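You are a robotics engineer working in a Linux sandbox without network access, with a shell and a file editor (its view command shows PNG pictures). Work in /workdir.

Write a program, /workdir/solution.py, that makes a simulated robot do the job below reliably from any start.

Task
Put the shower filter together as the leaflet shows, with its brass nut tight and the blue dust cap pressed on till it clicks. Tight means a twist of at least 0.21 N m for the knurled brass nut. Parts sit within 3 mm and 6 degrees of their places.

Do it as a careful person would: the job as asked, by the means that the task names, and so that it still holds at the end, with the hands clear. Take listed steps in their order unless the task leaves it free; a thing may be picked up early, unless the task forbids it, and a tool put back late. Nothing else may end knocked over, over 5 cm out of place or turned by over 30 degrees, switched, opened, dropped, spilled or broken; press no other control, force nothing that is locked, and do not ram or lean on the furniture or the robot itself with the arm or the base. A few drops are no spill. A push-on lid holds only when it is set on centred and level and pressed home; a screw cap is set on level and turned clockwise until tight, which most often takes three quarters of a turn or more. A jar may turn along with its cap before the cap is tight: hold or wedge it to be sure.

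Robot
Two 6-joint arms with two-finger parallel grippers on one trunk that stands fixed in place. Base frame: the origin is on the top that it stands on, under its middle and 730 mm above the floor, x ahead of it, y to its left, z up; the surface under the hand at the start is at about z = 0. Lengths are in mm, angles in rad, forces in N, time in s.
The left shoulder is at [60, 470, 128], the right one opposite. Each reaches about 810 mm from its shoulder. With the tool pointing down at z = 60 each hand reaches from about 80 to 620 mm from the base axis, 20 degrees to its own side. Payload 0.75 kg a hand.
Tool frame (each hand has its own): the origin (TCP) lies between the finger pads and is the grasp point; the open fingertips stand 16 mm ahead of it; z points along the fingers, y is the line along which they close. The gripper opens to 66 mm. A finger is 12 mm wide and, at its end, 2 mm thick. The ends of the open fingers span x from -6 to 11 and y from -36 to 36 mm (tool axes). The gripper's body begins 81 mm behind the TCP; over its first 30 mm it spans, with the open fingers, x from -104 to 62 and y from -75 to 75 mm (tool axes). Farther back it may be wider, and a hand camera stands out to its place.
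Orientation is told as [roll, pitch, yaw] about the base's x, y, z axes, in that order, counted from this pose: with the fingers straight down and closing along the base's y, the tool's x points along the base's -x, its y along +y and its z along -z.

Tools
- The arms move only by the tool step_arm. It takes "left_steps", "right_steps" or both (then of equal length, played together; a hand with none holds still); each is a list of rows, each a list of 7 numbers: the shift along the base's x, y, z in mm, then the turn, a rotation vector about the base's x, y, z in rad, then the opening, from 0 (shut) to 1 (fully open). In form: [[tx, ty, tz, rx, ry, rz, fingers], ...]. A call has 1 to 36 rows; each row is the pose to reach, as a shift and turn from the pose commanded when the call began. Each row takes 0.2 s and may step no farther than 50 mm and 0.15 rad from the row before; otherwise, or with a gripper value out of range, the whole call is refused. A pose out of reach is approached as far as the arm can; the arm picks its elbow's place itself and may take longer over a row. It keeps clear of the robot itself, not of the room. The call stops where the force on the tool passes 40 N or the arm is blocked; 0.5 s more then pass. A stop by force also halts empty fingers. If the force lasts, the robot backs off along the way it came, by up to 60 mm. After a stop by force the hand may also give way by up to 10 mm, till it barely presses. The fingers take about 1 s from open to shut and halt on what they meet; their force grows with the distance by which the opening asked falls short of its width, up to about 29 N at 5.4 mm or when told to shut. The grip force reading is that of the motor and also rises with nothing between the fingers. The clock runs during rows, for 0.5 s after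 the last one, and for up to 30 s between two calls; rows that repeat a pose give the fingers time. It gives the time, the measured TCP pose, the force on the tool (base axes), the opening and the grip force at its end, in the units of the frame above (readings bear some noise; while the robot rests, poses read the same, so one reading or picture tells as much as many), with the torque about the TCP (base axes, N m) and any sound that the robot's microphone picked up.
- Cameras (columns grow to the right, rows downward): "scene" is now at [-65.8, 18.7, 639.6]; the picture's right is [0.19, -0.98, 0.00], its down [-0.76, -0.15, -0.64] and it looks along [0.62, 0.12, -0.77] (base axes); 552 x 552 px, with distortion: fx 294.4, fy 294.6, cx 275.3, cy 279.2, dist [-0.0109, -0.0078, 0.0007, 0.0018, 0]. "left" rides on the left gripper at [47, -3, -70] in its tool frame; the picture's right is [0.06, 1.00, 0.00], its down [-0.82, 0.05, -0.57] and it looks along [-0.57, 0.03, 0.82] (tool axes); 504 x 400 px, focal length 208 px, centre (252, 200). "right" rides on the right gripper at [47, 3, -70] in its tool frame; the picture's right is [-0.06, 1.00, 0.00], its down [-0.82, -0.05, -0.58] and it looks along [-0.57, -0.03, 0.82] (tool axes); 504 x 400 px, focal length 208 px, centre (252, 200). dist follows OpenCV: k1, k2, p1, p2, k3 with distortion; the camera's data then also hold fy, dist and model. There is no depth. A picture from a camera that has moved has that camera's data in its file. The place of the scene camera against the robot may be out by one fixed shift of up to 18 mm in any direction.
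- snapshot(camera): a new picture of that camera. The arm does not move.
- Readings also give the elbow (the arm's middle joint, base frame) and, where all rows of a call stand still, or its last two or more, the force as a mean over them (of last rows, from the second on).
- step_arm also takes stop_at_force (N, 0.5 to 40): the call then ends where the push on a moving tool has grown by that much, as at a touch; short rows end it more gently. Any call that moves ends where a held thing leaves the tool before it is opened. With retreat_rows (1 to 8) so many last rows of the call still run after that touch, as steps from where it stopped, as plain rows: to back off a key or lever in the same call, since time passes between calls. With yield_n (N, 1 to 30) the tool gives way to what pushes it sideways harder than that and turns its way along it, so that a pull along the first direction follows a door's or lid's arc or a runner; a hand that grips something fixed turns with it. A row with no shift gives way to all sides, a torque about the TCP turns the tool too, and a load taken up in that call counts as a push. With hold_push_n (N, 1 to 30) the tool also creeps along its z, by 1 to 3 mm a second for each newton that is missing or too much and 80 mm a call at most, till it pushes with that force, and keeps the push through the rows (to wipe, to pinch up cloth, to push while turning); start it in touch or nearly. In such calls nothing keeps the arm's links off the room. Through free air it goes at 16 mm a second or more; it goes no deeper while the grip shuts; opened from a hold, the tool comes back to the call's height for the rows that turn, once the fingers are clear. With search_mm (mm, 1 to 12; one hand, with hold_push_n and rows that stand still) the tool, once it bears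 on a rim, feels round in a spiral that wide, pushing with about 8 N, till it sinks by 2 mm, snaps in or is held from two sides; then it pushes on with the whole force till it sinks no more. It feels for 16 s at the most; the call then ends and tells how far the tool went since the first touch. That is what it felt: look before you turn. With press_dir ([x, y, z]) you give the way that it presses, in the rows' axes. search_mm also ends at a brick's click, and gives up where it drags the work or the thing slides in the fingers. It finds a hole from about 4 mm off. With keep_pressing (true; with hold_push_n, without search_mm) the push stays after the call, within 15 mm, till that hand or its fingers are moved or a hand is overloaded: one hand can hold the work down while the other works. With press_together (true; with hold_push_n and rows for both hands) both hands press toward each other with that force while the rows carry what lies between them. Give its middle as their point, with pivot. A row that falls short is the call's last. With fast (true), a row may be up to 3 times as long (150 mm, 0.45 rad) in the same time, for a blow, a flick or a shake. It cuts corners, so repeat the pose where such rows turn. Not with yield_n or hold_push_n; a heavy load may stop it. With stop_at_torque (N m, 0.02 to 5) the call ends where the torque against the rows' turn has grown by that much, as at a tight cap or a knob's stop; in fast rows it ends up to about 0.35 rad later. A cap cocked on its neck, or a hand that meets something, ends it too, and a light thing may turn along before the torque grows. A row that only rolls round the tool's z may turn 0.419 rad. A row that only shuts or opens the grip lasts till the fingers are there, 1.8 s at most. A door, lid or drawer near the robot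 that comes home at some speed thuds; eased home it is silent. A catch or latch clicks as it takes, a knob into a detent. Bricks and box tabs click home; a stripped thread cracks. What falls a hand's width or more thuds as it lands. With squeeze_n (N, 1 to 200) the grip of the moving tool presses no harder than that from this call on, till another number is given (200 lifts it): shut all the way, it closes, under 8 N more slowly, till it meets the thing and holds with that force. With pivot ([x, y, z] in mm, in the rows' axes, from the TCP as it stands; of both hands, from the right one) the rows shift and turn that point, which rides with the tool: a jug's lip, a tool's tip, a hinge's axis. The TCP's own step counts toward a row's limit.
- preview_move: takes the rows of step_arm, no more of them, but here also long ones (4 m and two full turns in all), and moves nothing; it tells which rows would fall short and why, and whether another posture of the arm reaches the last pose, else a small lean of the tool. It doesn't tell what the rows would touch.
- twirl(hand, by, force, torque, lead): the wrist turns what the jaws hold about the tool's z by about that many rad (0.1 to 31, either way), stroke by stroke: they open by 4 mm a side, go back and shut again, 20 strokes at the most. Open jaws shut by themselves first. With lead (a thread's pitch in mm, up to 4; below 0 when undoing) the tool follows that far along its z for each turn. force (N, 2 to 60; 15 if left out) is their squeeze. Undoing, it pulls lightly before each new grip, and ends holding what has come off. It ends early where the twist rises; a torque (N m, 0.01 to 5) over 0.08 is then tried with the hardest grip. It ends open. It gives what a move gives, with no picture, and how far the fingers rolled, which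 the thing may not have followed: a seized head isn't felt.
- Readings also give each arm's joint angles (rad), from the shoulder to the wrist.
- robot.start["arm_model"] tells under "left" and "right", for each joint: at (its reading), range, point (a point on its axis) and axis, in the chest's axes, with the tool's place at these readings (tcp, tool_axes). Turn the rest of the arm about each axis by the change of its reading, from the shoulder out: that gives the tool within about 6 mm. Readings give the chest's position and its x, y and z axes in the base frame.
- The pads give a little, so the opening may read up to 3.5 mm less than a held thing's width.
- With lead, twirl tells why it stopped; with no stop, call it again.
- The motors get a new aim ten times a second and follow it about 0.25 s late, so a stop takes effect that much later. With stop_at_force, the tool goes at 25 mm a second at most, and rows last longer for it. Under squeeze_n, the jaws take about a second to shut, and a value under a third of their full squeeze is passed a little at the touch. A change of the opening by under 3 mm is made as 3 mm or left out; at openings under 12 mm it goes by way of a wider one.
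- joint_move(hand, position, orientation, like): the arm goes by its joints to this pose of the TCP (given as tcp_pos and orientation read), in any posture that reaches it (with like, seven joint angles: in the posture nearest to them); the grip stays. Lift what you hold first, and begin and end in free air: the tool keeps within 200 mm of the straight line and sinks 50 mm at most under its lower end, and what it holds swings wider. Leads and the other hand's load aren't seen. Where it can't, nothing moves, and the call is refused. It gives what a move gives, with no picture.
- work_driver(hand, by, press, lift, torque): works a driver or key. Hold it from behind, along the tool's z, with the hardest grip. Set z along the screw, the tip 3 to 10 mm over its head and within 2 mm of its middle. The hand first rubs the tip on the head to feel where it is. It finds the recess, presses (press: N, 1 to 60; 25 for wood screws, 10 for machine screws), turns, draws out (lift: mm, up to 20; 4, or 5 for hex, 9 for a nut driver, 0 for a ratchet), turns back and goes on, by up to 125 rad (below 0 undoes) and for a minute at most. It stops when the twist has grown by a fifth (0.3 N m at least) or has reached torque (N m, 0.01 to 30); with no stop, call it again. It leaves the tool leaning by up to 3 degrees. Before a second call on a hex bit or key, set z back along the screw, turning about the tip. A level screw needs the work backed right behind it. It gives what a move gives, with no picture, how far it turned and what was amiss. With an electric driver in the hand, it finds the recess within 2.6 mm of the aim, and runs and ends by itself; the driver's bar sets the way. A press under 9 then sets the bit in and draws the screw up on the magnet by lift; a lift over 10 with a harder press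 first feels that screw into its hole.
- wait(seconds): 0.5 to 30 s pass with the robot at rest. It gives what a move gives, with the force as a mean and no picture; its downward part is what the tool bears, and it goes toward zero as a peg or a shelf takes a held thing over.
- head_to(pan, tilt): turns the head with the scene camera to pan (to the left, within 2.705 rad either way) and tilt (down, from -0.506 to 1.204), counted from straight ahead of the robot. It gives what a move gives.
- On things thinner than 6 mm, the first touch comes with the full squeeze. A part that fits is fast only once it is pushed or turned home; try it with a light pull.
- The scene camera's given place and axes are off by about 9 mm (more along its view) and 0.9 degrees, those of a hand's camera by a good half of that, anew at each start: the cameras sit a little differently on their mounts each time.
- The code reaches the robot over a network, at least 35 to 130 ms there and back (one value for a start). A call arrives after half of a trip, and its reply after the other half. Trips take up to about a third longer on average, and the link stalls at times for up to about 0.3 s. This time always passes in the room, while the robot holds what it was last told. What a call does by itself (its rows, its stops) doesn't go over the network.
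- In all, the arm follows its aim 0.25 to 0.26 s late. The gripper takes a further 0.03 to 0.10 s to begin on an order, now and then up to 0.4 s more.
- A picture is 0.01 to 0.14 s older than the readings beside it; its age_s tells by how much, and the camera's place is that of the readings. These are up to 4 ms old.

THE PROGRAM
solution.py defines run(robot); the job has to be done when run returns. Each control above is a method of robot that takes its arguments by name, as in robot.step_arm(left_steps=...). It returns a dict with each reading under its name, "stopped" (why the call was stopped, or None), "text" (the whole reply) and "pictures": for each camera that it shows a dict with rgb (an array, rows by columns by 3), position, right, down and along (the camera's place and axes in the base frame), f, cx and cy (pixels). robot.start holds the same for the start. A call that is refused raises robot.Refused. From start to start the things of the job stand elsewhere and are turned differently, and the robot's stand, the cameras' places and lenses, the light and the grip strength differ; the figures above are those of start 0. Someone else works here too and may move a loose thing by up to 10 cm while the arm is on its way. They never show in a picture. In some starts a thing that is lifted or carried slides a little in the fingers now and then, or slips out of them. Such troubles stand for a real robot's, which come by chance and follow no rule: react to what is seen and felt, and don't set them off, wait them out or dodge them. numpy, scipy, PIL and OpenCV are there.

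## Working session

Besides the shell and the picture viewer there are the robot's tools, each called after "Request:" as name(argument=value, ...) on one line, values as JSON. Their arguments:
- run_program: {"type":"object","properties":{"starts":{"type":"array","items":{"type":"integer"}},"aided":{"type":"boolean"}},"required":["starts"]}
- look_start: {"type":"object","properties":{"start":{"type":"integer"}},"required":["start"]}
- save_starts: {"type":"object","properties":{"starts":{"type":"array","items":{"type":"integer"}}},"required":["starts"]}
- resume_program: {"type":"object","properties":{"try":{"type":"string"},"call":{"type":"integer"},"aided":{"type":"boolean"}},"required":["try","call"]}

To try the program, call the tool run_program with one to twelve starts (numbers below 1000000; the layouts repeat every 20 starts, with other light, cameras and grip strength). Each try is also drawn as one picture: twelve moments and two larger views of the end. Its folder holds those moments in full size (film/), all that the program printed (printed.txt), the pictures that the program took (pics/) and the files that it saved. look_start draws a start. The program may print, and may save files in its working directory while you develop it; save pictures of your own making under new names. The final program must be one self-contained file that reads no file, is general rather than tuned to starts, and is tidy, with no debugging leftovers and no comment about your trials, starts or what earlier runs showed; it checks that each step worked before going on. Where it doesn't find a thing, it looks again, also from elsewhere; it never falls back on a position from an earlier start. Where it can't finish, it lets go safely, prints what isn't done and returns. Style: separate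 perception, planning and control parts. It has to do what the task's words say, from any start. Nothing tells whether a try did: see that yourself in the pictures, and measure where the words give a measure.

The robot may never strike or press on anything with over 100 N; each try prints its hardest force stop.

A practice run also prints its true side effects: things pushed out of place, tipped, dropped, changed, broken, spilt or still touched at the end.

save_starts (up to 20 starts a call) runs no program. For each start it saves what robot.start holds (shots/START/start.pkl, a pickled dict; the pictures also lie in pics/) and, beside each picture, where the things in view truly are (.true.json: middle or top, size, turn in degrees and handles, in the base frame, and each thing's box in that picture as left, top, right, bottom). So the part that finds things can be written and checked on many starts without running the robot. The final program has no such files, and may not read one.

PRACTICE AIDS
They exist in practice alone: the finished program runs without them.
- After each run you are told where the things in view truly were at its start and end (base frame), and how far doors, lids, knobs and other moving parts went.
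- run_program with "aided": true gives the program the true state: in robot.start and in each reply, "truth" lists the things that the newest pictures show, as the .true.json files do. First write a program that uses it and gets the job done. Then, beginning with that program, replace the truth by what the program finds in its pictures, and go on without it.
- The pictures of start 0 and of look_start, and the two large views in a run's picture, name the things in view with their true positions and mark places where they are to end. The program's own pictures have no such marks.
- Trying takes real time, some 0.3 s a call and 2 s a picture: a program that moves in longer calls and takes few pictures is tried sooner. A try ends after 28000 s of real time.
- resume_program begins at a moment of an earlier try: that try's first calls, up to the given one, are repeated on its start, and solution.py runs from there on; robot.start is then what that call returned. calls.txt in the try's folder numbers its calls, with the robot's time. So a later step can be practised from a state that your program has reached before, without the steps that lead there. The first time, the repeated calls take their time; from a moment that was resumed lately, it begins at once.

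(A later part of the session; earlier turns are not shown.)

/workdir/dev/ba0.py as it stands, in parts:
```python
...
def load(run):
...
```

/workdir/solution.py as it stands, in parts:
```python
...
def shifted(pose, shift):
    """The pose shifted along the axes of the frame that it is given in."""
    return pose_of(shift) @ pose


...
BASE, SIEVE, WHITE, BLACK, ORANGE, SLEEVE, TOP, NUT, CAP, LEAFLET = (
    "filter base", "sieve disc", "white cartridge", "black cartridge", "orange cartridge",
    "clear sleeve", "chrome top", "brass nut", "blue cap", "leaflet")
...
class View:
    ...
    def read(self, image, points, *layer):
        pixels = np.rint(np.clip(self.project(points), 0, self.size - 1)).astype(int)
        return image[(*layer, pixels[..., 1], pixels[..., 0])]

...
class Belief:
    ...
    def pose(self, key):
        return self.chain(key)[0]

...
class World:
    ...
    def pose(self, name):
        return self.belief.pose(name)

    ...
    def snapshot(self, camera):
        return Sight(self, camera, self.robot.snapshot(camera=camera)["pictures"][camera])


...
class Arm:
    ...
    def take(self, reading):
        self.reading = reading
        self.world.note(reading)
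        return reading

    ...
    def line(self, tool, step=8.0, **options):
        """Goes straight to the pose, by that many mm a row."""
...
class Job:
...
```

```bash
cd /workdir; cat src/e_planning.py src/f_control.py
```

```text
# ----------------------------------------------------------------------------------------
# Planning
# ----------------------------------------------------------------------------------------

PAD = np.array([2.5, 0.0, 11.0])    # the spot of the finger pads that is set on a part's axis
HOVER = 45.0                        # height above a grip from which the hand looks and comes down
ENTRY = POST_HEIGHT + 14            # height of a part's underside when it is brought over the post
AZIMUTHS = np.arange(24) * np.pi / 12
SHOULDER_SOLID = Solid(75, -128, 40)
FOOT_SOLID = Solid(105, -128, -105)
HAND_SOLIDS = (pose_of(-21 * X), Solid(83, -135, -81, 75)), (np.eye(4), Solid(45, -210, -81))


def hand_points(gap, camera):
    """Points on the hand, in the tool's frame, each with the room it needs: rows of x, y, z, room."""
    tips = np.array([(8, 0, 15), (-1, 0, 16.5), (8, 2.5, 14), (-1, 2.5, 15)])
    roots = np.array([(18, 6, -40), (-26, 7, -54), (20, 30, -45), (-26, 36, -54)])
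    share = np.array([0, 0.1, 0.2, 0.35, 0.5, 0.75, 1])[:, None, None]
    finger = (tips + share * (roots - tips)).reshape(-1, 3) + gap / 2 * Y
    finger = np.c_[finger, 0.05 * (16.5 - finger[:, 2])]
    across, along = np.linspace(-100, 58, 13), np.linspace(-71, 71, 11)
    face = box_corners(across, along, [-85])
    rim = face[np.isin(face[:, 0], across[[0, -1]]) | np.isin(face[:, 1], along[[0, -1]])]
    body = np.r_[face, rim[::2] - 40 * Z]
    lens = place(camera, np.array([[0, 0, -8.0]]))
    return np.r_[finger, finger * [1, -1, 1, 1], np.c_[body, np.full(len(body), 8.0)], np.c_[lens, 18]]


def part_points(shape, pose):
    """Points on a part at that pose, in the form of hand_points."""
    body = shape.solids[0]
    heights = np.linspace(0, shape.height, int(shape.height / 20) + 2)
    rings = [body.ring(14, scale, 0, np.full(14, z)) for z in heights for scale in (1, 0.5)[:1 + (z == 0)]]
    points = place(pose, np.concatenate(rings + [np.zeros((1, 3))]))
    return np.c_[points, np.zeros(len(points))]


def grip_pose(height, lean):
    """The tool in a part's frame, pads at that height; a positive lean dips the camera's side."""
    return pose_of(height * Z, -lean * Y) @ TOOL_DOWN @ pose_of(-PAD)


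def level_frame(pose):
    """The pose turned about its own z until its y is level."""
    return pose @ turned(Z, np.arctan2(pose[2, 1], pose[2, 0]))


def open_gap(shape):
    return min(FULL_GAP, 2 * shape.radius + 16)


@dataclass
class Pick:
    """A way to take a part: the hand, the tool's pose in the part's frame, and that frame's turn."""
    side: str
    lean: float
    grip: np.ndarray
    tool: np.ndarray
    cost: float


class Planner:
    """Chooses grips, viewpoints and routes that the arms reach and that touch nothing."""

    def __init__(self, world):
        self.world = world

    def obstacles(self, side, ignore=()):
        """(inverse pose, solid or shape, extra room) for everything that the arm must miss."""
        world, other = self.world, other_side(side)
        found = [(np.eye(4), HEAD_POST, 5)]
        found += [(pose, solid, 5) for pose in world.shoulders.values() for solid in (SHOULDER_SOLID, FOOT_SOLID)]
        if other not in ignore:
            found += [(world.tool(other) @ pose, solid, 10) for pose, solid in HAND_SOLIDS]
        for name in world.located - {*ignore, world.held[side]}:
            room = 10 if name == LEAFLET else 0 if name in world.studied else 12
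            found.append((world.pose(name), SHAPES[name], room))
        return [(inverse(pose), solid, room) for pose, solid, room in found]

    def clearance(self, side, joints, points, ignore=()):
        """Least free room round hand and forearm at each row of joint angles; negative: a clash."""
        links = self.world.links_at(side, joints)
        spots = np.concatenate([place(links[6], points[:, :3]), place(links[6], np.outer([-140, -170, -200], Z)),
                                place(links[2], np.outer([0, 80, 150, 200, 250], Z))], -2)
        room = np.r_[points[:, 3], np.full(8, 45.0)]
        least = (spots[..., 2] - room).min(-1)
        for back, solid, extra in self.obstacles(side, ignore):
            near = solid.distance(place(back, spots[..., ::8, :])).min(-1) < 120
            if near.any():
                free = (solid.distance(place(back, spots[near])) - room).min(-1) - extra
                least[near] = np.minimum(least[near], free)
        return least

    def hand(self, side, gap=None):
        """The hand's points with what it holds, at the given or the present opening."""
        world = self.world
        points = hand_points(world.gaps[side] if gap is None else gap, world.belief.values[side])
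        if world.held[side]:
            name = world.held[side]
            points = np.r_[points, part_points(SHAPES[name], world.belief.values[name])]
        return points

    def strain(self, side, tools, points, lifts=(0,), least=1.2, ignore=()):
        """Cost of having the tool at each pose and at these lifts above it; infinite if it can't."""
        cost = np.zeros(len(tools))
        for lift in lifts:
            left = np.flatnonzero(np.isfinite(cost))
            joints = self.world.joints_at(side, shifted(tools[left], lift * Z))
            room = joint_room(joints)
            free = np.full(len(left), -99.0)
            free[room > 0] = self.clearance(side, joints[room > 0], points, [*ignore, *SIDES])
            posture = (0.12 * abs(joints[:, 3]) + 0.05 * abs(joints[:, 5]) + 2 * np.clip(0.25 - room, 0, 1)
                       + 0.08 * np.clip(least + 3 + lift / 4 - free, 0, 8))
            cost[left] = np.where(free >= least, np.maximum(cost[left], posture), np.inf)
        return cost

    def picks(self, name, pose, leans, sides=SIDES):
        """The best pick for each hand and lean that has one."""
        shape, frames = SHAPES[name], level_frame(pose) @ turned(Z, AZIMUTHS)
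        deepest = min(shape.height - 5, 14)
        found = []
        for side, lean in itertools.product(sides, leans):
            points = hand_points(open_gap(shape), self.world.belief.values[side])
            depths = np.arange(deepest, -1, -1.5) if abs(lean) < 0.9 else np.array([min(shape.height / 2, 24)])
            grips = np.array([grip_pose(shape.height - depth, lean) for depth in depths])
            tools = frames[None] @ grips[:, None]
            cost = np.full(tools.shape[:2], np.inf)
            sound = (tools[..., 2, 2] < -0.6) & (abs(tools[..., 2, 1]) < (0.55 if abs(pose[2, 2]) > 0.7 else 0.2))
            cost[sound] = self.strain(side, tools[sound], points, (0, HOVER / 2, HOVER), ignore=[name])
            cost += (0.5 * (deepest - depths) / deepest)[:, None] + 0.5 * abs(tools[..., 2, 1])
            best = np.unravel_index(cost.argmin(), cost.shape)
            if np.isfinite(cost[best]):
                found.append(Pick(side, lean, grips[best[0]], tools[best], cost[best]))
        return found

    def seating(self, name, side, grip):
        """Best pose of the part at its seat, turned to suit the arm, and the cost of that."""
        shape, seat = SHAPES[name], SEATS[name]
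        frames = self.world.pose(BASE) @ pose_of(seat * Z) @ turned(Z, AZIMUTHS)
        points = hand_points(open_gap(shape), self.world.belief.values[side])
        low = max(0, POST_HEIGHT - seat - shape.height - 40)
        lifts = np.linspace(ENTRY - seat, low, 4)
        cost = self.strain(side, frames @ grip, points, lifts, -1.5, [name, *self.world.stack])
        return frames[cost.argmin()], cost.min()

    def direct(self, name, pose):
        """The best pick from which the same hand can put the part on the post, or None."""
        options = []
        for pick in self.picks(name, pose, LEANS.get(name, USUAL_LEANS)):
            pick.cost += self.seating(name, pick.side, pick.grip)[1] + 0.8 * abs(pick.lean)
            options.append(pick)
        best = min(options, key=lambda pick: pick.cost, default=None)
        return best if best and np.isfinite(best.cost) else None

    def viewpoint(self, side, point, distance, avoid=()):
        """Joint angles, not far from the present ones, from which the camera sees the point."""
        tools = np.concatenate([
            pose_of(point) @ turned(Z, AZIMUTHS) @ turned(Y, -lean) @ TOOL_DOWN @ pose_of([-15, 0, -away])
            for lean in (0, 0.2, 0.4, 0.6) for away in (distance, distance + 40, distance + 90)])
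        cost = self.strain(side, tools, self.hand(side, FULL_GAP), least=15)
        cost += 0.006 * length(tools[:, :3, 3] - point) + 0.5 * (1 + tools[:, 2, 2])
        joints = self.world.joints_at(side, tools)
        cost += 0.1 * np.nan_to_num(abs(joints - self.world.joints(side))).sum(1)
        for earlier in avoid:
            cost += 2 * np.exp(-length(place(tools, 50 * X)[:, 0] - place(earlier, 50 * X)[0]) / 60)
        if not np.isfinite(cost.min()):
            return None
        return joints[cost.argmin()]

    def route(self, side, goal):
        """Waypoints in joint angles from the arm's place to the goal, clear of everything."""
        start, points = self.world.joints(side), self.hand(side)
        ends = self.clearance(side, np.array([start, goal]), points)
        known = {}

        def clear(first, second):
            if (first, second) not in known:
                path = np.linspace(stops[first], stops[second], int(abs(stops[first] - stops[second]).sum() / 0.06) + 3)
                tools = self.world.links_at(side, np.r_[[start, goal], path])[-1][:, :3, 3]
                needed = np.min([ends[end] - 1.5 + 0.15 * length(tools[2:] - tools[end]) for end in (0, 1)], 0)
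                known[first, second] = (self.clearance(side, path, points) >= np.minimum(needed, 18)).all()
            return known[first, second]

        stops, groups = [start, goal], []
        for joints in (start, goal):
            tool = self.world.links_at(side, joints)[-1]
            home = unit((self.world.shoulders[side] - tool)[:3, 3] * [1, 1, 0])
            vias = self.world.joints_at(side, np.array([shifted(tool, lift * Z + back * home) for lift in (0, 30, 70, 130, 200)
                                                        for back in (0, 60, 140) if lift or back]))
            vias = vias[joint_room(vias) > -0.05]
            groups.append(list(range(len(stops), len(stops) + len(vias))))
            stops += list(vias)
        stops.append(self.parking(side))
        middles = [(), (len(stops) - 1,)]
        routes = [(0, *first, *middle, *last, 1) for middle in middles
                  for first in [(), *zip(groups[0])] for last in [(), *zip(groups[1])]]
        for route in sorted(routes, key=lambda route: length(np.diff([stops[i] for i in route], axis=0)).sum() + 0.1 * len(route)):
            if all(clear(*leg) for leg in itertools.pairwise(route)):
                return [stops[index] for index in route[1:]]
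        raise Trouble(f"the {side} arm has no clear way")

    def parking(self, side):
        """Joint angles at which the arm is out of the other's way and out of the head's view."""
        return joints_for(shifted(TOOL_DOWN, [230, np.sign(self.world.shoulders[side][1, 3]) * 15, 120]))


USUAL_LEANS = np.radians([0, 12, 22, 32, -15])
LEANS = {NUT: np.radians([0]), CAP: np.radians([0, 12])}


# ----------------------------------------------------------------------------------------
# Control
# ----------------------------------------------------------------------------------------

class Lag:
    """Learns by how much a command has to lead an arm's joints: a linear Kalman filter.

    The unknowns, six of each: the error in the pose that the robot is thought to aim at, and
    each joint's constant sag, its sag under gravity, and the half width of its friction.
    """

    MEAN = np.r_[np.zeros(6), np.array([0, 5, -5, 0, 0, 0, 0, -15, 10, 0, -10, 0, 3, 17, 8, 3, 3, 3]) * 1e-3]
    SIGMA = np.r_[3, 3, 7, 0, 0, 0, np.array([3, 12, 12, 6, 8, 4, 0, 20, 15, 10, 10, 0, 1.5, 5, 4, 1.5, 2, 2]) * 1e-3]
    DRIFT = np.array([1, 4, 4, 1.5, 3, 2]) * 1e-3

    def __init__(self):
        self.mean, self.covariance = self.MEAN.copy(), np.diag(self.SIGMA ** 2)

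    @staticmethod
    def effects(joints, way):
        tool, motions = joint_motions(joints)
        at_tool, at_hand = (adjoint(pose_of(-point)) @ motions for point in place(tool, np.outer([0, -110], Z)))
        return np.hstack([np.linalg.inv(at_tool), np.eye(6), np.diag(-at_hand[2] / 400), np.diag(way)])

    def lead(self, joints, way=np.zeros(6)):
        return self.effects(joints, way) @ self.mean

    def learn(self, joints, way, miss, travel):
        """Takes in how far the moving joints fell short; returns the correction of the aim."""
        self.covariance[6:12, 6:12] += np.diag(self.DRIFT ** 2 * min(travel, 1) + 3e-4 ** 2)
        effects = self.effects(joints, way)[way != 0]
        spread = effects @ self.covariance @ effects.T + 0.002 ** 2 * np.eye(len(effects))
        gain = self.covariance @ effects.T @ np.linalg.inv(spread)
        self.mean += gain @ miss[way != 0]
        self.covariance -= gain @ effects @ self.covariance
        error, self.mean[:6] = self.mean[:6].copy(), 0
        return error


class Arm:
    """Moves one arm by joint angles, making up for its sag and for its joints' friction."""

    JITTER = np.array([1.5, 2.5, 2.5, 1.5, 1.5, 1.5]) * 1e-3
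    MAX_ROWS = 36

    def __init__(self, robot, world, side):
        self.robot, self.world, self.side = robot, world, side
        self.opening, self.reading, self.lag = 1.0, robot.start, Lag()
        self.aim = shifted(TOOL_DOWN, np.add(robot.start[side + "_tcp_pos"], 4 * Z))

    @property
    def joints(self):
        return self.world.joints(self.side)

    @property
    def tool(self):
        return self.world.tool(self.side)

    def take(self, reading):
        self.reading = reading
        self.world.note(reading)
        return reading

    def play(self, commands, **options):
        """Commands these joint angles, row by row."""
        aims = self.world.shoulders[self.side] @ link_poses(np.array(commands))[-1]
        for first in range(0, len(aims), self.MAX_ROWS):
            batch = aims[first:first + self.MAX_ROWS]
            rows = [[*(aim - self.aim)[:3, 3], *turn_of(aim @ inverse(self.aim)), self.opening] for aim in batch]
            reading = self.take(self.robot.step_arm(**{self.side + "_steps": np.array(rows).tolist()}, **options))
            self.aim = batch[-1]
            if reading["stopped"] or "out of reach" in reading["text"]:
                print("STOP", self.side, reading["stopped"], reading["text"][:200])
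                return reading
        return reading

    def follow(self, path, learn=True, **options):
        """Runs through the joint angles, leading each joint by its friction, and ends at ease."""
        start, way, ways = self.joints, np.zeros(6), []
        for step in np.diff([start, *path], axis=0):
            way = np.where(abs(step) > 3e-4, np.sign(step), way)
            ways.append(way)
        stations = [(start, 0.8 * ways[0]), *zip(path, ways), (path[-1], way), (path[-1], 0 * way)]
        commands = [joints + self.lag.lead(joints, way) for joints, way in stations]
        reading = self.play(commands, **options)
        self.robot.note("move", self.side, start, path[-1], way, commands[-2], self.lag.mean.copy(), self.joints)
        if learn and not reading["stopped"]:
            error = self.lag.learn(path[-1], way, path[-1] - self.joints, abs(path[-1] - start).max())
            self.aim = pose_of(self.aim[:3, 3] - error[:3], turn_of(pose_of(turn=-error[3:]) @ self.aim))
        return reading

    def travel(self, waypoints):
        """Goes through the waypoints, straight in joint angles, easing in and out of each leg."""
        path = []
        for start, end in itertools.pairwise([self.joints, *waypoints]):
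            tools = link_poses(np.linspace(start, end, 9))[-1]
            steps = np.array([motion_between(*pair) for pair in itertools.pairwise(tools)])
            count = int(8 * max(length(steps[:, :3]).max() / 26, length(steps[:, 3:]).max() / 0.1)) + 3
            pace = np.minimum(np.minimum(np.arange(count) + 1, count - np.arange(count)), 2)
            path += list(start + np.outer(np.cumsum(pace) / pace.sum(), end - start))
        return self.follow(np.array(path))

    def line(self, tool, step=8.0, **options):
        """Goes straight to the pose, by that many mm a row."""
        start = self.tool
        motion = motion_between(start, tool)
        count = int(max(length(motion[:3]) / step, length(motion[3:]) / 0.08)) + 1
        path = self.world.joints_at(self.side, start @ moved(np.outer(np.arange(1, count + 1) / count, motion)))
        if not (joint_room(path) > -0.2).all():
            raise Trouble(f"the {self.side} arm can't reach its goal")
        return self.follow(path, **options)

    def settle(self, goal, frame=np.eye(4), tolerance=(0.4, 0.4, 1.0, 0.015, 0.015, 0.04)):
        """Brings a frame that rides on the tool to the goal, with as few joints as will do."""
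        weights = 1 / np.array(tolerance)
        subsets = np.array(list(itertools.product([0, 1], repeat=6))[1:])
        for attempt in range(7):
            error = motion_between(goal, self.tool @ frame) * weights
            if error @ error < (1.5 if attempt < 3 else 3):
                break
            flange, motions = joint_motions(self.joints + self.world.belief.values[self.side, "joints"])
            effects = weights[:, None] * (adjoint(inverse(flange @ frame)) @ motions) * subsets[:, None]
            steps = -np.linalg.pinv(effects) @ error
            cost = (length(error + np.einsum("kij,kj->ki", effects, steps)) ** 2
                    + ((effects * self.JITTER) ** 2).sum((1, 2)))
            self.follow(self.joints + steps[[cost.argmin()]])
        return motion_between(goal, self.tool @ frame)

    def grip(self, gap, force=200):
        """Opens or shuts the fingers and tells how far apart they have come to be."""
        self.opening = gap / FULL_GAP
        rows = [[0, 0, 0, 0, 0, 0, self.opening]] * 2
        reading = self.take(self.robot.step_arm(**{self.side + "_steps": rows}, squeeze_n=force))
        return reading[self.side + "_finger_gap"]
```

```bash
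cd /workdir; cat src/g_job.py dev/rec.py dev/devrun.py dev/reach.py dev/crop.py dev/sheet.py; ls runs
```

```text
# ----------------------------------------------------------------------------------------
# The job
# ----------------------------------------------------------------------------------------

class Job:
    def __init__(self, robot):
        self.robot, self.world = robot, World(robot)
        self.planner = Planner(self.world)
        self.arms = {side: Arm(robot, self.world, side) for side in SIDES}

    def go(self, side, joints):
        self.arms[side].travel(self.planner.route(side, joints))

    def park(self, side):
        if abs(self.world.joints(side) - self.planner.parking(side)).max() > 0.1:
            self.go(side, self.planner.parking(side))

    def look(self, side, wanted=None):
        """Takes a picture with the hand's camera and checks the things in it; tells what it saw."""
        world, sight, seen = self.world, self.world.snapshot(side), {}
        for name in [name for name in SHAPES if name in world.located and name != wanted]:
            pose = sight.from_base() @ world.pose(name)
            distance = length(SHAPES[name].centre(pose))
            if distance > 400 and name != LEAFLET:
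                continue
            if name in world.studied or not SHAPES[name].round:
                seen[name] = sight.track(name)
                if seen[name]:
                    world.studied.add(name)
                elif seen[name] is False:
                    print("missing", name)
            elif distance < 330 and sight.matcher(name).share_in_view(pose) > 0.9:
                seen[name] = sight.find(name, world.pose(name)[:3, 3], 60)
        if wanted:
            seen[wanted] = sight.find(wanted, world.pose(wanted)[:3, 3], 130)
        self.robot.note("look", side, seen, {n: world.pose(n) for n in world.located}, world.tool(side))
        return seen

    def survey(self):
        world = self.world
        for side in SIDES:
            Sight(world, side, self.robot.start["pictures"][side]).set_camera()
            self.arms[side].travel([self.planner.parking(side)])
        sight = world.snapshot("scene")
        for name in SHAPES:
            if not sight.find(name):
                print("not found", name)
        for side in SIDES:
            self.go(side, self.planner.viewpoint(side, world.pose(BASE)[:3, 3] + 60 * Z, 180))
            self.look(side)
            for name in SEATS:
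                spot = SHAPES[name].centre(world.pose(name))
                nearest = min(SIDES, key=lambda side: length(world.shoulders[side][:3, 3] - spot))
                if name not in world.studied and nearest == side:
                    self.go(side, self.planner.viewpoint(side, spot, 150))
                    self.look(side)
            self.park(side)

    def fetch(self, name):
        world, shape = self.world, SHAPES[name]
        for attempt in range(5):
            pick = self.planner.direct(name, world.pose(name))
            side, arm = pick.side, self.arms[pick.side]
            self.park(other_side(side))
            self.go(side, world.joints_at(side, shifted(pick.tool, HOVER * Z)))
            before = world.pose(name)
            if not self.look(side, name)[name]:
                print("not seen", name)
                continue
            if length(shape.centre(before) - shape.centre(world.pose(name))) < 8:
                break
        print(name, side, round(np.degrees(pick.lean)), round(pick.cost, 2), attempt)
        wish = inverse(pick.tool)
        frames = level_frame(world.pose(name)) @ turned(Z, np.radians(np.arange(360)))
        tools = frames @ pick.grip
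        tool = tools[np.argmax([np.trace((wish @ tool)[:3, :3]) for tool in tools])]
        arm.grip(open_gap(shape))
        arm.line(shifted(tool, 18 * Z))
        arm.settle(shifted(tool, 18 * Z), tolerance=(1, 1, 2, 0.03, 0.03, 0.06))
        seen = self.look(side)
        frames = level_frame(world.pose(name)) @ turned(Z, np.radians(np.arange(360)))
        tools = frames @ pick.grip
        tool = tools[np.argmax([np.trace((wish @ tool)[:3, :3]) for tool in tools])]
        arm.line(tool, 6)
        error = arm.settle(tool, tolerance=(1, 0.8, 0.8, 0.03, 0.03, 0.06))
        gap = arm.grip(0, GRIPS.get(name, 20))
        world.put(name, world.pose(name), [2, 2, 1.5, 0.06, 0.06, 0.01], (side, "tool"))
        world.held[side] = name
        before = world.belief.values[name]
        arm.line(shifted(arm.tool, HOVER * Z))
        after = self.look(side)
        print("  gap", gap, world.gaps[side], "err", error[:3], seen.get(name), after.get(name), "in hand", motion_between(before, world.belief.values[name]) * [1, 1, 1, 57, 57, 57])
        return side

    def over_post(self, name, side, frame, height):
        """The pose of the held part, turned as in frame, with its underside at that height on the post."""
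        base = self.world.pose(BASE)
        way = (inverse(base) @ frame)[:2, 0]
        return base @ pose_of(height * Z, np.arctan2(way[1], way[0]) * Z)

    def bring(self, name, side):
        world, arm = self.world, self.arms[side]
        frame, cost = self.planner.seating(name, side, inverse(world.belief.values[name]))
        self.go(side, world.joints_at(side, self.over_post(name, side, frame, ENTRY) @ inverse(world.belief.values[name])))
        for height in (ENTRY, POST_HEIGHT + 3):
            world.belief.forget(name, 1, [0.5, 0.5, 0.5, 0.02, 0.02, 0])
            before = world.belief.values[name]
            seen = self.look(side)
            goal = self.over_post(name, side, frame, POST_HEIGHT + 2.5)
            print("  over", seen.get(name), seen.get(BASE), "slid", motion_between(before, world.belief.values[name]) * [1, 1, 1, 57, 57, 57], "off", motion_between(goal, world.pose(name))[:3])
            if height == ENTRY:
                arm.line(goal @ inverse(world.belief.values[name]), 5)
            error = arm.settle(goal, world.belief.values[name])
        print("  settled", error[:3])
        return frame

    def thread(self, name, side):
        world, arm, shape = self.world, self.arms[side], SHAPES[name]
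        frame = self.bring(name, side)
        low = max(SEATS[name] + 1, POST_HEIGHT - 70 - (inverse(world.belief.values[name]))[2, 3])
        for height, step in ((POST_HEIGHT - 10, 3), (low, 8)):
            goal = self.over_post(name, side, frame, height)
            reading = arm.line(goal @ inverse(world.belief.values[name]), step, learn=False)
            print("  down", height, motion_between(goal, world.pose(name))[:3], reading[side + "_force"])
            world.snapshot(side)
        arm.grip(open_gap(shape))
        world.held[side] = None
        world.put(name, world.pose(BASE) @ pose_of(SEATS[name] * Z), [0.3, 0.3, 2, 0.01, 0.01, 0], BASE)
        world.stack.append(name)
        world.belief.forget(BASE, 1, [2, 2, 0, 0, 0, 0.03])
        arm.line(shifted(arm.tool, (POST_HEIGHT + 45 - arm.tool[2, 3]) * Z), 15)
        seen = self.look(side)
        print("  seated", seen.get(name), seen.get(BASE), world.belief.values[name][:3, 3])

    def run(self):
        self.survey()
        for name in list(SEATS)[:6]:
            self.thread(name, self.fetch(name))
        side = self.fetch(NUT)
        self.bring(NUT, side)


GRIPS = {}

# ---- development recorder ----
import pickle as _pk
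class _Rec:
    def __init__(self, robot):
        self._r = robot; self.Refused = robot.Refused; self.start = robot.start
        self.log = [('start', {}, self._strip(robot.start))]
    def _strip(self, r):
        r = dict(r)
        r['pictures'] = {c: dict(p) for c, p in r.get('pictures', {}).items()}
        return r
    def __getattr__(self, name):
        f = getattr(self._r, name)
        def call(**kw):
            r = f(**kw)
            self.log.append((name, kw, self._strip(r)))
            return r
        return call
    def note(self, *a):
        self.log.append(('note', a, None))
    def save(self):
        _pk.dump(self.log, open('log.pkl', 'wb'))

np.set_printoptions(precision=1, suppress=True, linewidth=200)
def run(robot):
    robot=_Rec(robot)
    try: Job(robot).run()
    finally: robot.save()
import sys,pickle,json,time; sys.path.insert(0,'/workdir');sys.path.insert(0,'/workdir/dev')
from solution import *
TN={'filter base':BASE,'sieve disc':SIEVE,'white felt cartridge':WHITE,'black carbon cartridge':BLACK,'orange mineral cartridge':ORANGE,'clear filter sleeve':SLEEVE,'chrome filter top':TOP,'knurled brass nut':NUT,'blue dust cap':CAP,'shower filter leaflet':LEAFLET,'housing board':BOARDS[0],'cartridge board':BOARDS[1]}
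class Fake:
    def __init__(s,start): s.start=start
def world_of(n):
    S=pickle.load(open(f'/workdir/shots/{n}/start.pkl','rb'));w=World(Fake(S));T={}
    for c in('scene','left','right'):
        T.update({TN[t['name']]:t for t in json.load(open(f'/workdir/shots/{n}/pics/000_{c}.true.json'))['things']})
    for k in SHAPES:
        if k not in T: continue
        t=T[k];c=np.array(t['centre']);yaw=np.radians(t['yaw']);sh=SHAPES[k]
        if k==LEAFLET: P=pose_of(c*[1,1,0]-96*heading(yaw+np.pi/2),(yaw+np.pi/2)*Z)@usual_poses(k)[4]
        elif not sh.round: P=pose_of(c*[1,1,0],yaw*Z)
        else:
            out,way=w.nearest_step(c);P=pose_of(c,np.radians(t['tilt'])*(np.cross(Z,way) if t['tilt']<80 else X))@pose_of(-sh.height/2*Z)
        w.put(k,P,FLAT);w.studied.add(k)
    p=Planner(w)
    for h in SIDES: w.belief.joints[h,'joints']=p.parking(h)
    return w,p
if __name__=='__main__':
  for n in map(int,sys.argv[1:]):
    w,p=world_of(n);o=[];t0=time.time()
    for k in SEATS:
        if k not in w.located: o.append(k[:5]+' ?');continue
        d=p.direct(k,w.pose(k));o.append(f"{k[:5]} "+(f"{d.side[0]}{np.degrees(d.lean):3.0f} {d.cost:.1f}" if d else '--------'))
        w.put(k,w.pose(BASE)@pose_of(SEATS[k]*Z),FLAT,BASE);w.stack.append(k)
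    print(n,w.pose(BASE)[:2,3],' | '.join(o),round(time.time()-t0,1))
import pickle,sys,numpy as np,cv2
from PIL import Image
# args: run:index:x0:y0:size   (picture is shown rotated by 180 degrees)
out=[]
for a in sys.argv[1:]:
    run,i,*k=a.split(':');L=pickle.load(open(f'/workdir/runs/{run}/log.pkl','rb'));(c,p),=L[1:][int(i)][2]['pictures'].items()
    im=p['rgb'][::-1,::-1] if c!='scene' else p['rgb'];x,y,s=map(int,k) if k else (152,150,200)
    out.append(cv2.resize(np.ascontiguousarray(im[y:y+s,x:x+s]),(480,480),interpolation=cv2.INTER_CUBIC))
n=min(4,len(out))
while len(out)%n: out.append(out[0]*0)
Image.fromarray(np.vstack([np.hstack(out[i:i+n]) for i in range(0,len(out),n)])).save('/tmp/s.png')
import sys, glob
from PIL import Image, ImageDraw
def sheet(files,out,cols=3,scale=1.0,rot=False,crop=None):
    ims=[Image.open(f).convert('RGB') for f in files]
    if crop: ims=[i.crop(crop) for i in ims]
    if rot: ims=[i.rotate(180) for i in ims]
    ims=[i.resize((int(i.width*scale),int(i.height*scale)),Image.LANCZOS) for i in ims]
    w=max(i.width for i in ims);h=max(i.height for i in ims)
    rows=(len(ims)+cols-1)//cols
    W=Image.new('RGB',(w*min(cols,len(ims)),h*rows))
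    for k,i in enumerate(ims):
        ImageDraw.Draw(i).text((3,3),files[k].split('/')[-1],fill=(255,255,0))
        W.paste(i,((k%cols)*w,(k//cols)*h))
    W.save(out)
if __name__=='__main__':
    import argparse
    a=argparse.ArgumentParser();a.add_argument('files',nargs='+');a.add_argument('-o',default='/tmp/s.png');a.add_argument('-c',type=int,default=3);a.add_argument('-s',type=float,default=1);a.add_argument('-r',action='store_true');a.add_argument('-k',type=int,nargs=4)
    a=a.parse_args(); sheet(a.files,a.o,a.c,a.s,a.r,a.k)
002_start0
003_start0
004_start1
004_start14
005_start15
005_start3
006_start10
006_start17
006_start18
006_start2
006_start4
006_start7
007_start9
008_start16
008_start9
```

View /workdir/start0/pics/000_scene.png

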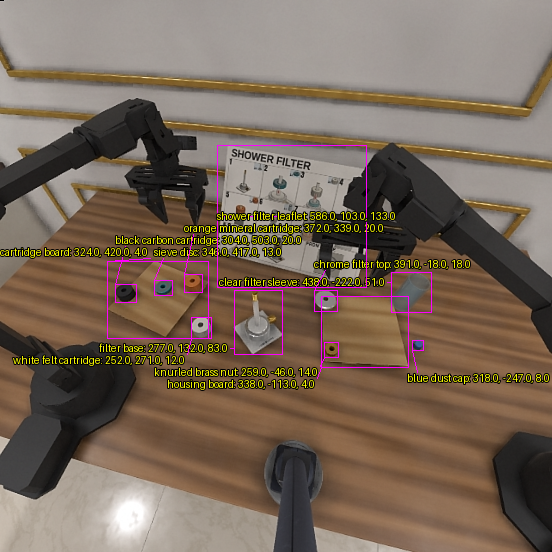

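```bash
cd /workdir; ls runs/008_start9; tail -5 runs/008_start9/calls.txt | cut -c1-400; tail -22 runs/008_start9/printed.txt; python3 - <<'E'
import pickle,numpy as np
L=pickle.load(open('runs/008_start9/log.pkl','rb'))
for i,(n,kw,r) in list(enumerate(L))[-8:]:
    print(i,n,str(kw)[:300] if n!='note' else kw[0])
r=[r for n,k,r in L if n=='step_arm'][-1]
print(r['text'])
print(r.keys())
E
```

```text
calls.txt
film
film.png
log.pkl
pics
printed.txt
solution.py
212 370.5 s step_arm
213 371.9 s step_arm
214 373.3 s step_arm
215 374.6 s step_arm
216 376.0 s step_arm
  seated True True [-0.2 -0.1 96.9]
clear sleeve right 12 0.21 0
  gap 54.9 54.9 err [ 0.3  0.1 -0.1] True True in hand [-0.1  0.6 -0.1  0.5 -0.1  0.1]
  over True True slid [-0.  -0.3  0.4 -0.2 -0.1 -0. ] off [ 2.5 -0.6 12.1]
  over True True slid [-0.1 -0.  -0.2 -0.1  0.1 -0. ] off [ 0.6 -0.5  1.4]
  settled [-0.3 -0.3 -0.2]
  down 156.0 [ 0.   0.4 -0.8] [2.7, 7.5, 3.5]
  down 35.6 [-0.8 -0.5  1.1] [-0.8, -4.7, -3.9]
  seated None True [ 0.  -0.  34.6]
chrome top right 0 0.2 0
  gap 56.7 56.7 err [ 0.4 -0.4 -0. ] True True in hand [ 0.4  0.7  0.5 -0.1 -0.4 -0. ]
  over True True slid [-0.  -0.1  0.2 -0.   0.7  0. ] off [-1.  -0.  12.3]
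  over True True slid [ 0.2  0.   0.1 -0.1 -0.7 -0. ] off [ 0.9  0.1 -0.3]
  settled [-0.3  0.1 -0.1]
  down 156.0 [0.  1.  1.9] [0.8, 0.8, 1.5]
  down 124.6 [-0.4 -0.6 -0.9] [-0.8, -3.1, -3.0]
  seated True True [  0.4  -0.3 123.4]
brass nut right 0 1.0 0
  gap 27.9 27.9 err [ 0.3  0.2 -0.7] True True in hand [-0.5  0.3 -0.1 -0.6 -0.7  0. ]
  over True True slid [-0.1 -0.1 -0.1 -0.3  0.2  0. ] off [ 1.  -2.7 13.3]
  over True True slid [ 0.1  0.  -0.   0.1  0.1 -0. ] off [-0.7  0.1 -0.2]
  settled [0.4 0.5 0.7]
390 step_arm {'right_steps': [[0.3326586273637986, -0.228637161731978, 0.10378603117061402, 0.0018324290367323012, 0.00568871010665352, 0.0008587941077461779, 0.0], [-0.4583790844363591, 0.08970334483756304, 0.10444023192710006, 0.0034213708305773608, 0.009658179146086228, 0.005255470042440677, 0.0], [-0.4583790
391 note move
392 step_arm {'right_steps': [[-0.13714746678263623, -0.9531633010082388, 6.388551392587516, 0.015186235493582586, -0.005361877862394429, -0.003120351034632361, 0.0], [-0.02846261954633178, -0.683399479458707, 10.126797617790146, 0.026517336390385646, -0.009911460186289692, -0.0031226716013373025, 0.0], [-0.0284
393 note move
394 step_arm {'right_steps': [[-0.3688332515586694, 0.9617172198356556, -6.7226946935975604, -0.012137798753328566, 0.005549619489977334, 0.001634036422845446, 0.0], [-1.995468541075354, 2.10183063788795, -10.026230918407975, -0.027223048351520448, -0.014040462040551214, 0.007944181222109112, 0.0], [-1.995468541
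395 note move
396 step_arm {'right_steps': [[-0.5913459037090263, -0.1235976015757636, -0.08716112276243848, 0.0014816676436552908, 0.0007090135523803774, 0.00019710905461590015, 0.0], [0.9732212818876462, 0.5569879766674468, -0.0400203783044617, 0.0050184293189962405, -0.007153769110511928, -0.0035589157122574372, 0.0], [0.9
397 note move
time: 376.0
left_tcp_pos: [287.4, 485.2, 247.7]
left_orientation: [-0.002, 0.005, -0.005]
left_force: [0.2, -0.1, 0.3]
left_torque: [-0.01, 0.04, 0.03]
left_finger_gap: 59.0
left_grasp_force: 0.0
left_joint angles: [-0.066, -0.426, 0.0, 1.925, 0.002, 1.649, -0.072]
left_elbow: [-10.3, 464.9, 425.8]
right_tcp_pos: [240.8, -16.9, 188.9]
right_orientation: [-0.014, 0.021, 1.306]
right_force: [1.7, 4.9, 1.1]
right_torque: [0.0, 0.06, -0.03]
right_finger_gap: 27.9
right_grasp_force: 19.5
right_joint angles: [1.197, 0.485, 0.0, 1.011, -0.016, 1.667, -0.11]
right_elbow: [130.1, -290.9, 365.9]
right joints allow a turn about the tool's z of: [3.142, -2.793]
chest position: [-0.1, -0.1, 128.0]
chest axes: [[1.0, 0.0, 0.0], [0.0, 1.0, 0.0], [0.0, 0.0, 1.0]]
head pan, tilt: [0.065, 1.201]
dict_keys(['stopped', 'text', 'time', 'left_tcp_pos', 'left_orientation', 'left_force', 'left_torque', 'left_finger_gap', 'left_grasp_force', 'left_joint angles', 'left_elbow', 'right_tcp_pos', 'right_orientation', 'right_force', 'right_torque', 'right_finger_gap', 'right_grasp_force', 'right_joint angles', 'right_elbow', "right joints allow a turn about the tool's z of", 'chest position', 'chest axes', 'head pan, tilt', 'truth', 'pictures'])
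```

```bash
cd /workdir; ls runs/008_start9/film runs/008_start9/pics | tail -30; f=$(ls runs/008_start9/pics/*.png | tail -3); python3 dev/sheet.py $f -r -c 3 -s 1
```

```text
194_right.json
194_right.png
197_right.json
197_right.png
199_right.json
199_right.png
203_right.json
203_right.png
209_right.json
209_right.png
211_right.json
211_right.png
214_right.json
214_right.png
218_right.json
218_right.png
220_right.json
220_right.png
223_right.json
223_right.png
226_right.json
226_right.png
231_right.json
231_right.png
236_right.json
236_right.png
240_right.json
240_right.png
243_right.json
243_right.png
```

View /tmp/s.png

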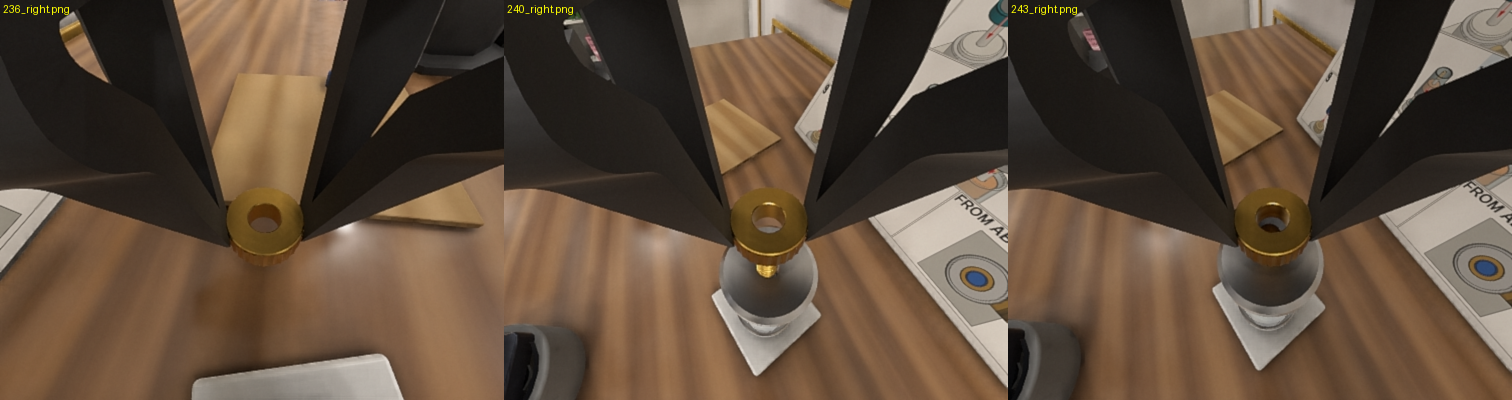

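```bash
cd /workdir; cat > dev/rec.py <<'E'

# ---- development recorder ----
import pickle as _pk, io as _io, base64 as _b64, zlib as _zl
class _Rec:
    def __init__(self, robot):
        self._r = robot; self.Refused = robot.Refused; self.start = robot.start; self.calls = 0; self.states = {}
        self.log = [('start', {}, self._strip(robot.start))]
    def _strip(self, r):
        r = dict(r)
        r['pictures'] = {c: dict(p) for c, p in r.get('pictures', {}).items()}
        return r
    def __getattr__(self, name):
        if name.startswith('_'): raise AttributeError(name)
        f = getattr(self._r, name)
        def call(**kw):
            r = f(**kw)
            self.calls += name != 'snapshot'
            self.log.append((name, kw, self._strip(r)))
            return r
        return call
    def note(self, *a):
        self.log.append(('note', a, None))
    def keep(self, label, job):
        self.states[label] = (self.calls, _dump(job))
    def save(self):
        _pk.dump(self.log, open('log.pkl', 'wb'))
        _pk.dump(self.states, open('states.pkl', 'wb'))
def _dump(job):
    class P(_pk.Pickler):
        def persistent_id(s, o):
            if isinstance(o, _Rec): return 'robot'
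            if isinstance(o, dict) and 'stopped' in o and 'pictures' in o and o['pictures']: return 'reading'
            if isinstance(o, type) and globals().get(o.__name__) is o and o.__module__ == __name__: return 'class ' + o.__name__
    f = _io.BytesIO(); P(f, 4).dump(job); return f.getvalue()
def _load(data, robot):
    class U(_pk.Unpickler):
        def persistent_load(s, k): return robot if k == 'robot' else robot.start if k == 'reading' else globals()[k[6:]]
    return U(_io.BytesIO(data)).load()
E
cat > dev/replay.py <<'E'
# rebuilds the job's state at the end of an old run, from its log
import sys,pickle,importlib.util,io,contextlib
run=sys.argv[1]
src=open(f'/workdir/runs/{run}/solution.py').read().split('# ---- development recorder')[0]+open('/workdir/dev/rec.py').read()
open('/tmp/old_sol.py','w').write(src);sys.path.insert(0,'/tmp');import old_sol as S
L=[e for e in pickle.load(open(f'/workdir/runs/{run}/log.pkl','rb')) if e[0]!='note']
class F:
    Refused=Exception;start=L[0][2];i=0
    def __getattr__(s,n):
        def f(**k):
            s.i+=1;assert L[s.i][0]==n,(s.i,n,L[s.i][0]);return L[s.i][2]
        return f
R=S._Rec(F());j=S.Job(R)
with contextlib.redirect_stdout(io.StringIO()): j.run()
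R.keep('end',j);print(R.calls,len(R.states['end'][1]))
pickle.dump(R.states,open(f'/workdir/runs/{run}/states.pkl','wb'))
E
cat > dev/resume.py <<'E'
# usage: resume.py run label body.py  -> builds solution.py that loads the state and runs body(job, robot)
import sys,pickle,base64,zlib,glob
run,label,body=sys.argv[1:4]
st=pickle.load(open(f'/workdir/runs/{run}/states.pkl','rb'))
if label not in st: print({k:v[0] for k,v in st.items()});sys.exit()
calls,data=st[label]
s=''.join(open(f).read() for f in sorted(glob.glob('/workdir/src/[a-z]_*.py')))+open('/workdir/dev/rec.py').read()+open(body).read()
s+=f'''
np.set_printoptions(precision=1, suppress=True, linewidth=200)
_STATE={base64.b64encode(zlib.compress(data))!r}
def run(robot):
    robot=_Rec(robot);robot.calls={calls}
    try: body(_load(_zl.decompress(_b64.b64decode(_STATE)),robot),robot)
    finally: robot.save()
'''
open('/workdir/solution.py','w').write(s);print('resume',run,'call',calls)
E
OMP_NUM_THREADS=1 python3 dev/replay.py 008_start9
cat > dev/x1.py <<'E'
def show(r,side='right'):
    print(r['stopped'],r['time'],r[side+'_tcp_pos'],r[side+'_orientation'],r[side+'_force'],r[side+'_torque'],r[side+'_finger_gap'],[l for l in r['text'].split('\n') if not l.startswith(('left_','right_','chest','head','time','right joints','left joints'))])
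def body(job,robot):
    w=job.world;arm=job.arms['right']
    print(w.belief.values[NUT], w.pose(BASE))
    for dz in (2,2,2,2,2):
        r=arm.line(shifted(arm.tool,-dz*Z),1,learn=False);show(r);print(w.pose(NUT)[:3,3]-w.pose(BASE)[:3,3])
    w.snapshot('right')
    for k in range(3):
        r=robot.twirl(hand='right',by=6.28,force=15,torque=0.25,lead=1.5);arm.take(r);show(r)
        print([(t['name'][:12],t['centre'],t['yaw']) for t in robot.snapshot(camera='right')['truth'] if 'nut' in t['name'] or 'base' in t['name']])
E
python3 dev/resume.py 008_start9 end dev/x1.py
```

```text
155 175582
resume 008_start9 call 155
```

```bash
cd /workdir; head -12 runs/008_start9/calls.txt; awk '{print $4}' runs/008_start9/calls.txt | sort | uniq -c; python3 -c "
import pickle,collections
L=pickle.load(open('runs/008_start9/log.pkl','rb'));print(collections.Counter(e[0] for e in L))"
```

```text
1 5.3 s step_arm
2 9.8 s step_arm
3 9.8 s snapshot
4 19.2 s step_arm
5 19.2 s snapshot
6 24.6 s step_arm
7 24.7 s snapshot
8 29.3 s step_arm
9 29.4 s snapshot
10 34.3 s step_arm
11 40.7 s step_arm
12 40.8 s snapshot
     61 snapshot
    155 step_arm
Counter({'note': 181, 'step_arm': 155, 'snapshot': 61, 'start': 1})
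```

```bash
cd /workdir; sed -i "s/self.calls += name != 'snapshot'/self.calls += 1/" dev/rec.py; OMP_NUM_THREADS=1 python3 dev/replay.py 008_start9; python3 dev/resume.py 008_start9 end dev/x1.py
```

```text
216 175582
resume 008_start9 call 216
```

Request:
resume_program(try="008_start9", call=216, aided=true)

```text
start 9: the program ran to its end; ended at 514 s after 12 calls; force stops 0; side effects: sf base is still touched; sf nut is still touched; picture: runs/009_start9/film.png
truly, at the start (base frame, mm): filter base middle [237.0, -12.0, 83.0], turned 105.0 degrees; sieve disc middle [251.0, 391.0, 13.0], turned -12.0 degrees; white felt cartridge middle [314.0, 204.0, 17.0], turned 172.0 degrees; black carbon cartridge middle [169.0, 294.0, 20.0], turned 168.0 degrees; orange mineral cartridge middle [330.0, 305.0, 20.0], turned 96.0 degrees; clear filter sleeve middle [357.0, -332.0, 51.0], turned -2.0 degrees; chrome filter top middle [160.0, -208.0, 18.0], turned 62.0 degrees; knurled brass nut middle [269.0, -105.0, 6.0], turned -80.0 degrees; blue dust cap middle [214.0, -311.0, 16.0], turned 40.0 degrees; shower filter leaflet middle [512.0, 51.0, 133.0], turned -89.0 degrees; housing board middle [229.0, -239.0, 4.0], turned -88.0 degrees; cartridge board middle [255.0, 296.0, 4.0], turned -70.0 degrees
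truly, at the end (base frame, mm): filter base middle [237.0, -12.0, 83.0], turned 83.0 degrees; sieve disc middle [237.0, -15.0, 44.0], turned -82.0 degrees; white felt cartridge middle [237.0, -15.0, 61.0], turned 146.0 degrees; black carbon cartridge middle [237.0, -15.0, 85.0], turned 132.0 degrees; orange mineral cartridge middle [237.0, -15.0, 109.0], turned 44.0 degrees; clear filter sleeve middle [237.0, -14.0, 81.0], turned 36.0 degrees; chrome filter top middle [237.0, -14.0, 133.0], turned 26.0 degrees; knurled brass nut middle [236.0, -15.0, 157.0], turned -173.0 degrees; blue dust cap middle [214.0, -311.0, 16.0], turned 40.0 degrees; housing board middle [229.0, -239.0, 4.0], turned -88.0 degrees; shower filter leaflet middle [512.0, 51.0, 133.0], turned -89.0 degrees; cartridge board middle [255.0, 296.0, 4.0], turned -70.0 degrees
[[-0.2  1.   0.   1.8]
 [ 1.   0.2  0.   0.1]
 [ 0.   0.  -1.  20.1]
 [ 0.   0.   0.   1. ]] [[  1.   -0.3  -0.  238.6]
 [  0.3   1.    0.  -20.7]
 [  0.   -0.    1.    0.1]
 [  0.    0.    0.    1. ]]
None 377.7 [240.5, -17.7, 184.2] [-0.012, 0.026, 1.307] [-3.3, -5.8, -6.0] [0.29, -0.23, -0.06] 27.9 []
[ -1.2  -1.  164.5]
None 379.3 [241.2, -17.4, 182.1] [-0.012, 0.021, 1.305] [-0.3, 1.6, -2.1] [0.27, -0.18, 0.0] 27.9 []
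[ -0.5  -0.7 162.4]
None 381.1 [241.3, -18.0, 180.2] [-0.011, 0.023, 1.307] [1.1, 4.4, 1.0] [-0.08, -0.08, 0.0] 27.9 []
[ -0.5  -1.3 160.5]
None 382.8 [241.6, -18.0, 175.9] [-0.009, 0.023, 1.307] [-2.0, 0.4, -2.8] [0.33, -0.21, -0.02] 27.9 []
[ -0.2  -1.3 156.2]
None 384.4 [240.9, -18.6, 171.8] [-0.007, 0.025, 1.308] [-2.2, -6.5, -6.4] [0.44, -0.1, 0.0] 27.9 []
[ -1.   -2.  152.1]
the arm has no room for the strokes 423.8 [240.1, -18.2, 171.1] [-0.012, -0.021, -1.475] [1.1, 2.9, 0.7] [-0.14, -0.16, 0.04] 29.3 ['fingers rolled: 4.503', 'strokes: 6', 'stopped: the arm has no room for the strokes']
[('filter base', [237.0, -13.0, 83.0], 94.0), ('knurled bras', [237.0, -16.0, 158.0], 179.0)]
None 489.1 [239.4, -15.9, 176.7] [-0.01, -0.012, -1.552] [-1.0, -2.0, 0.1] [-0.23, 0.15, 0.01] 45.2 ['fingers rolled: 6.283', 'strokes: 7']
[('filter base', [237.0, -13.0, 83.0], 84.0), ('knurled bras', [236.0, -16.0, 157.0], -161.0)]
the grip shut on nothing 513.9 [238.1, -14.6, 177.9] [-0.014, 0.005, -1.028] [-0.1, -0.8, 1.2] [0.3, -0.14, 0.02] 11.0 ['fingers rolled: 0.419', 'strokes: 1', 'stopped: the grip shut on nothing']
[('filter base', [237.0, -12.0, 83.0], 83.0), ('knurled bras', [236.0, -15.0, 157.0], -173.0)]
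```

```bash
cd /workdir; f=$(ls runs/009_start9/pics/*.png | tail -4); python3 dev/sheet.py $f -r -c 4 -s 2 -k 152 50 352 250
```

```text
(no output)
```

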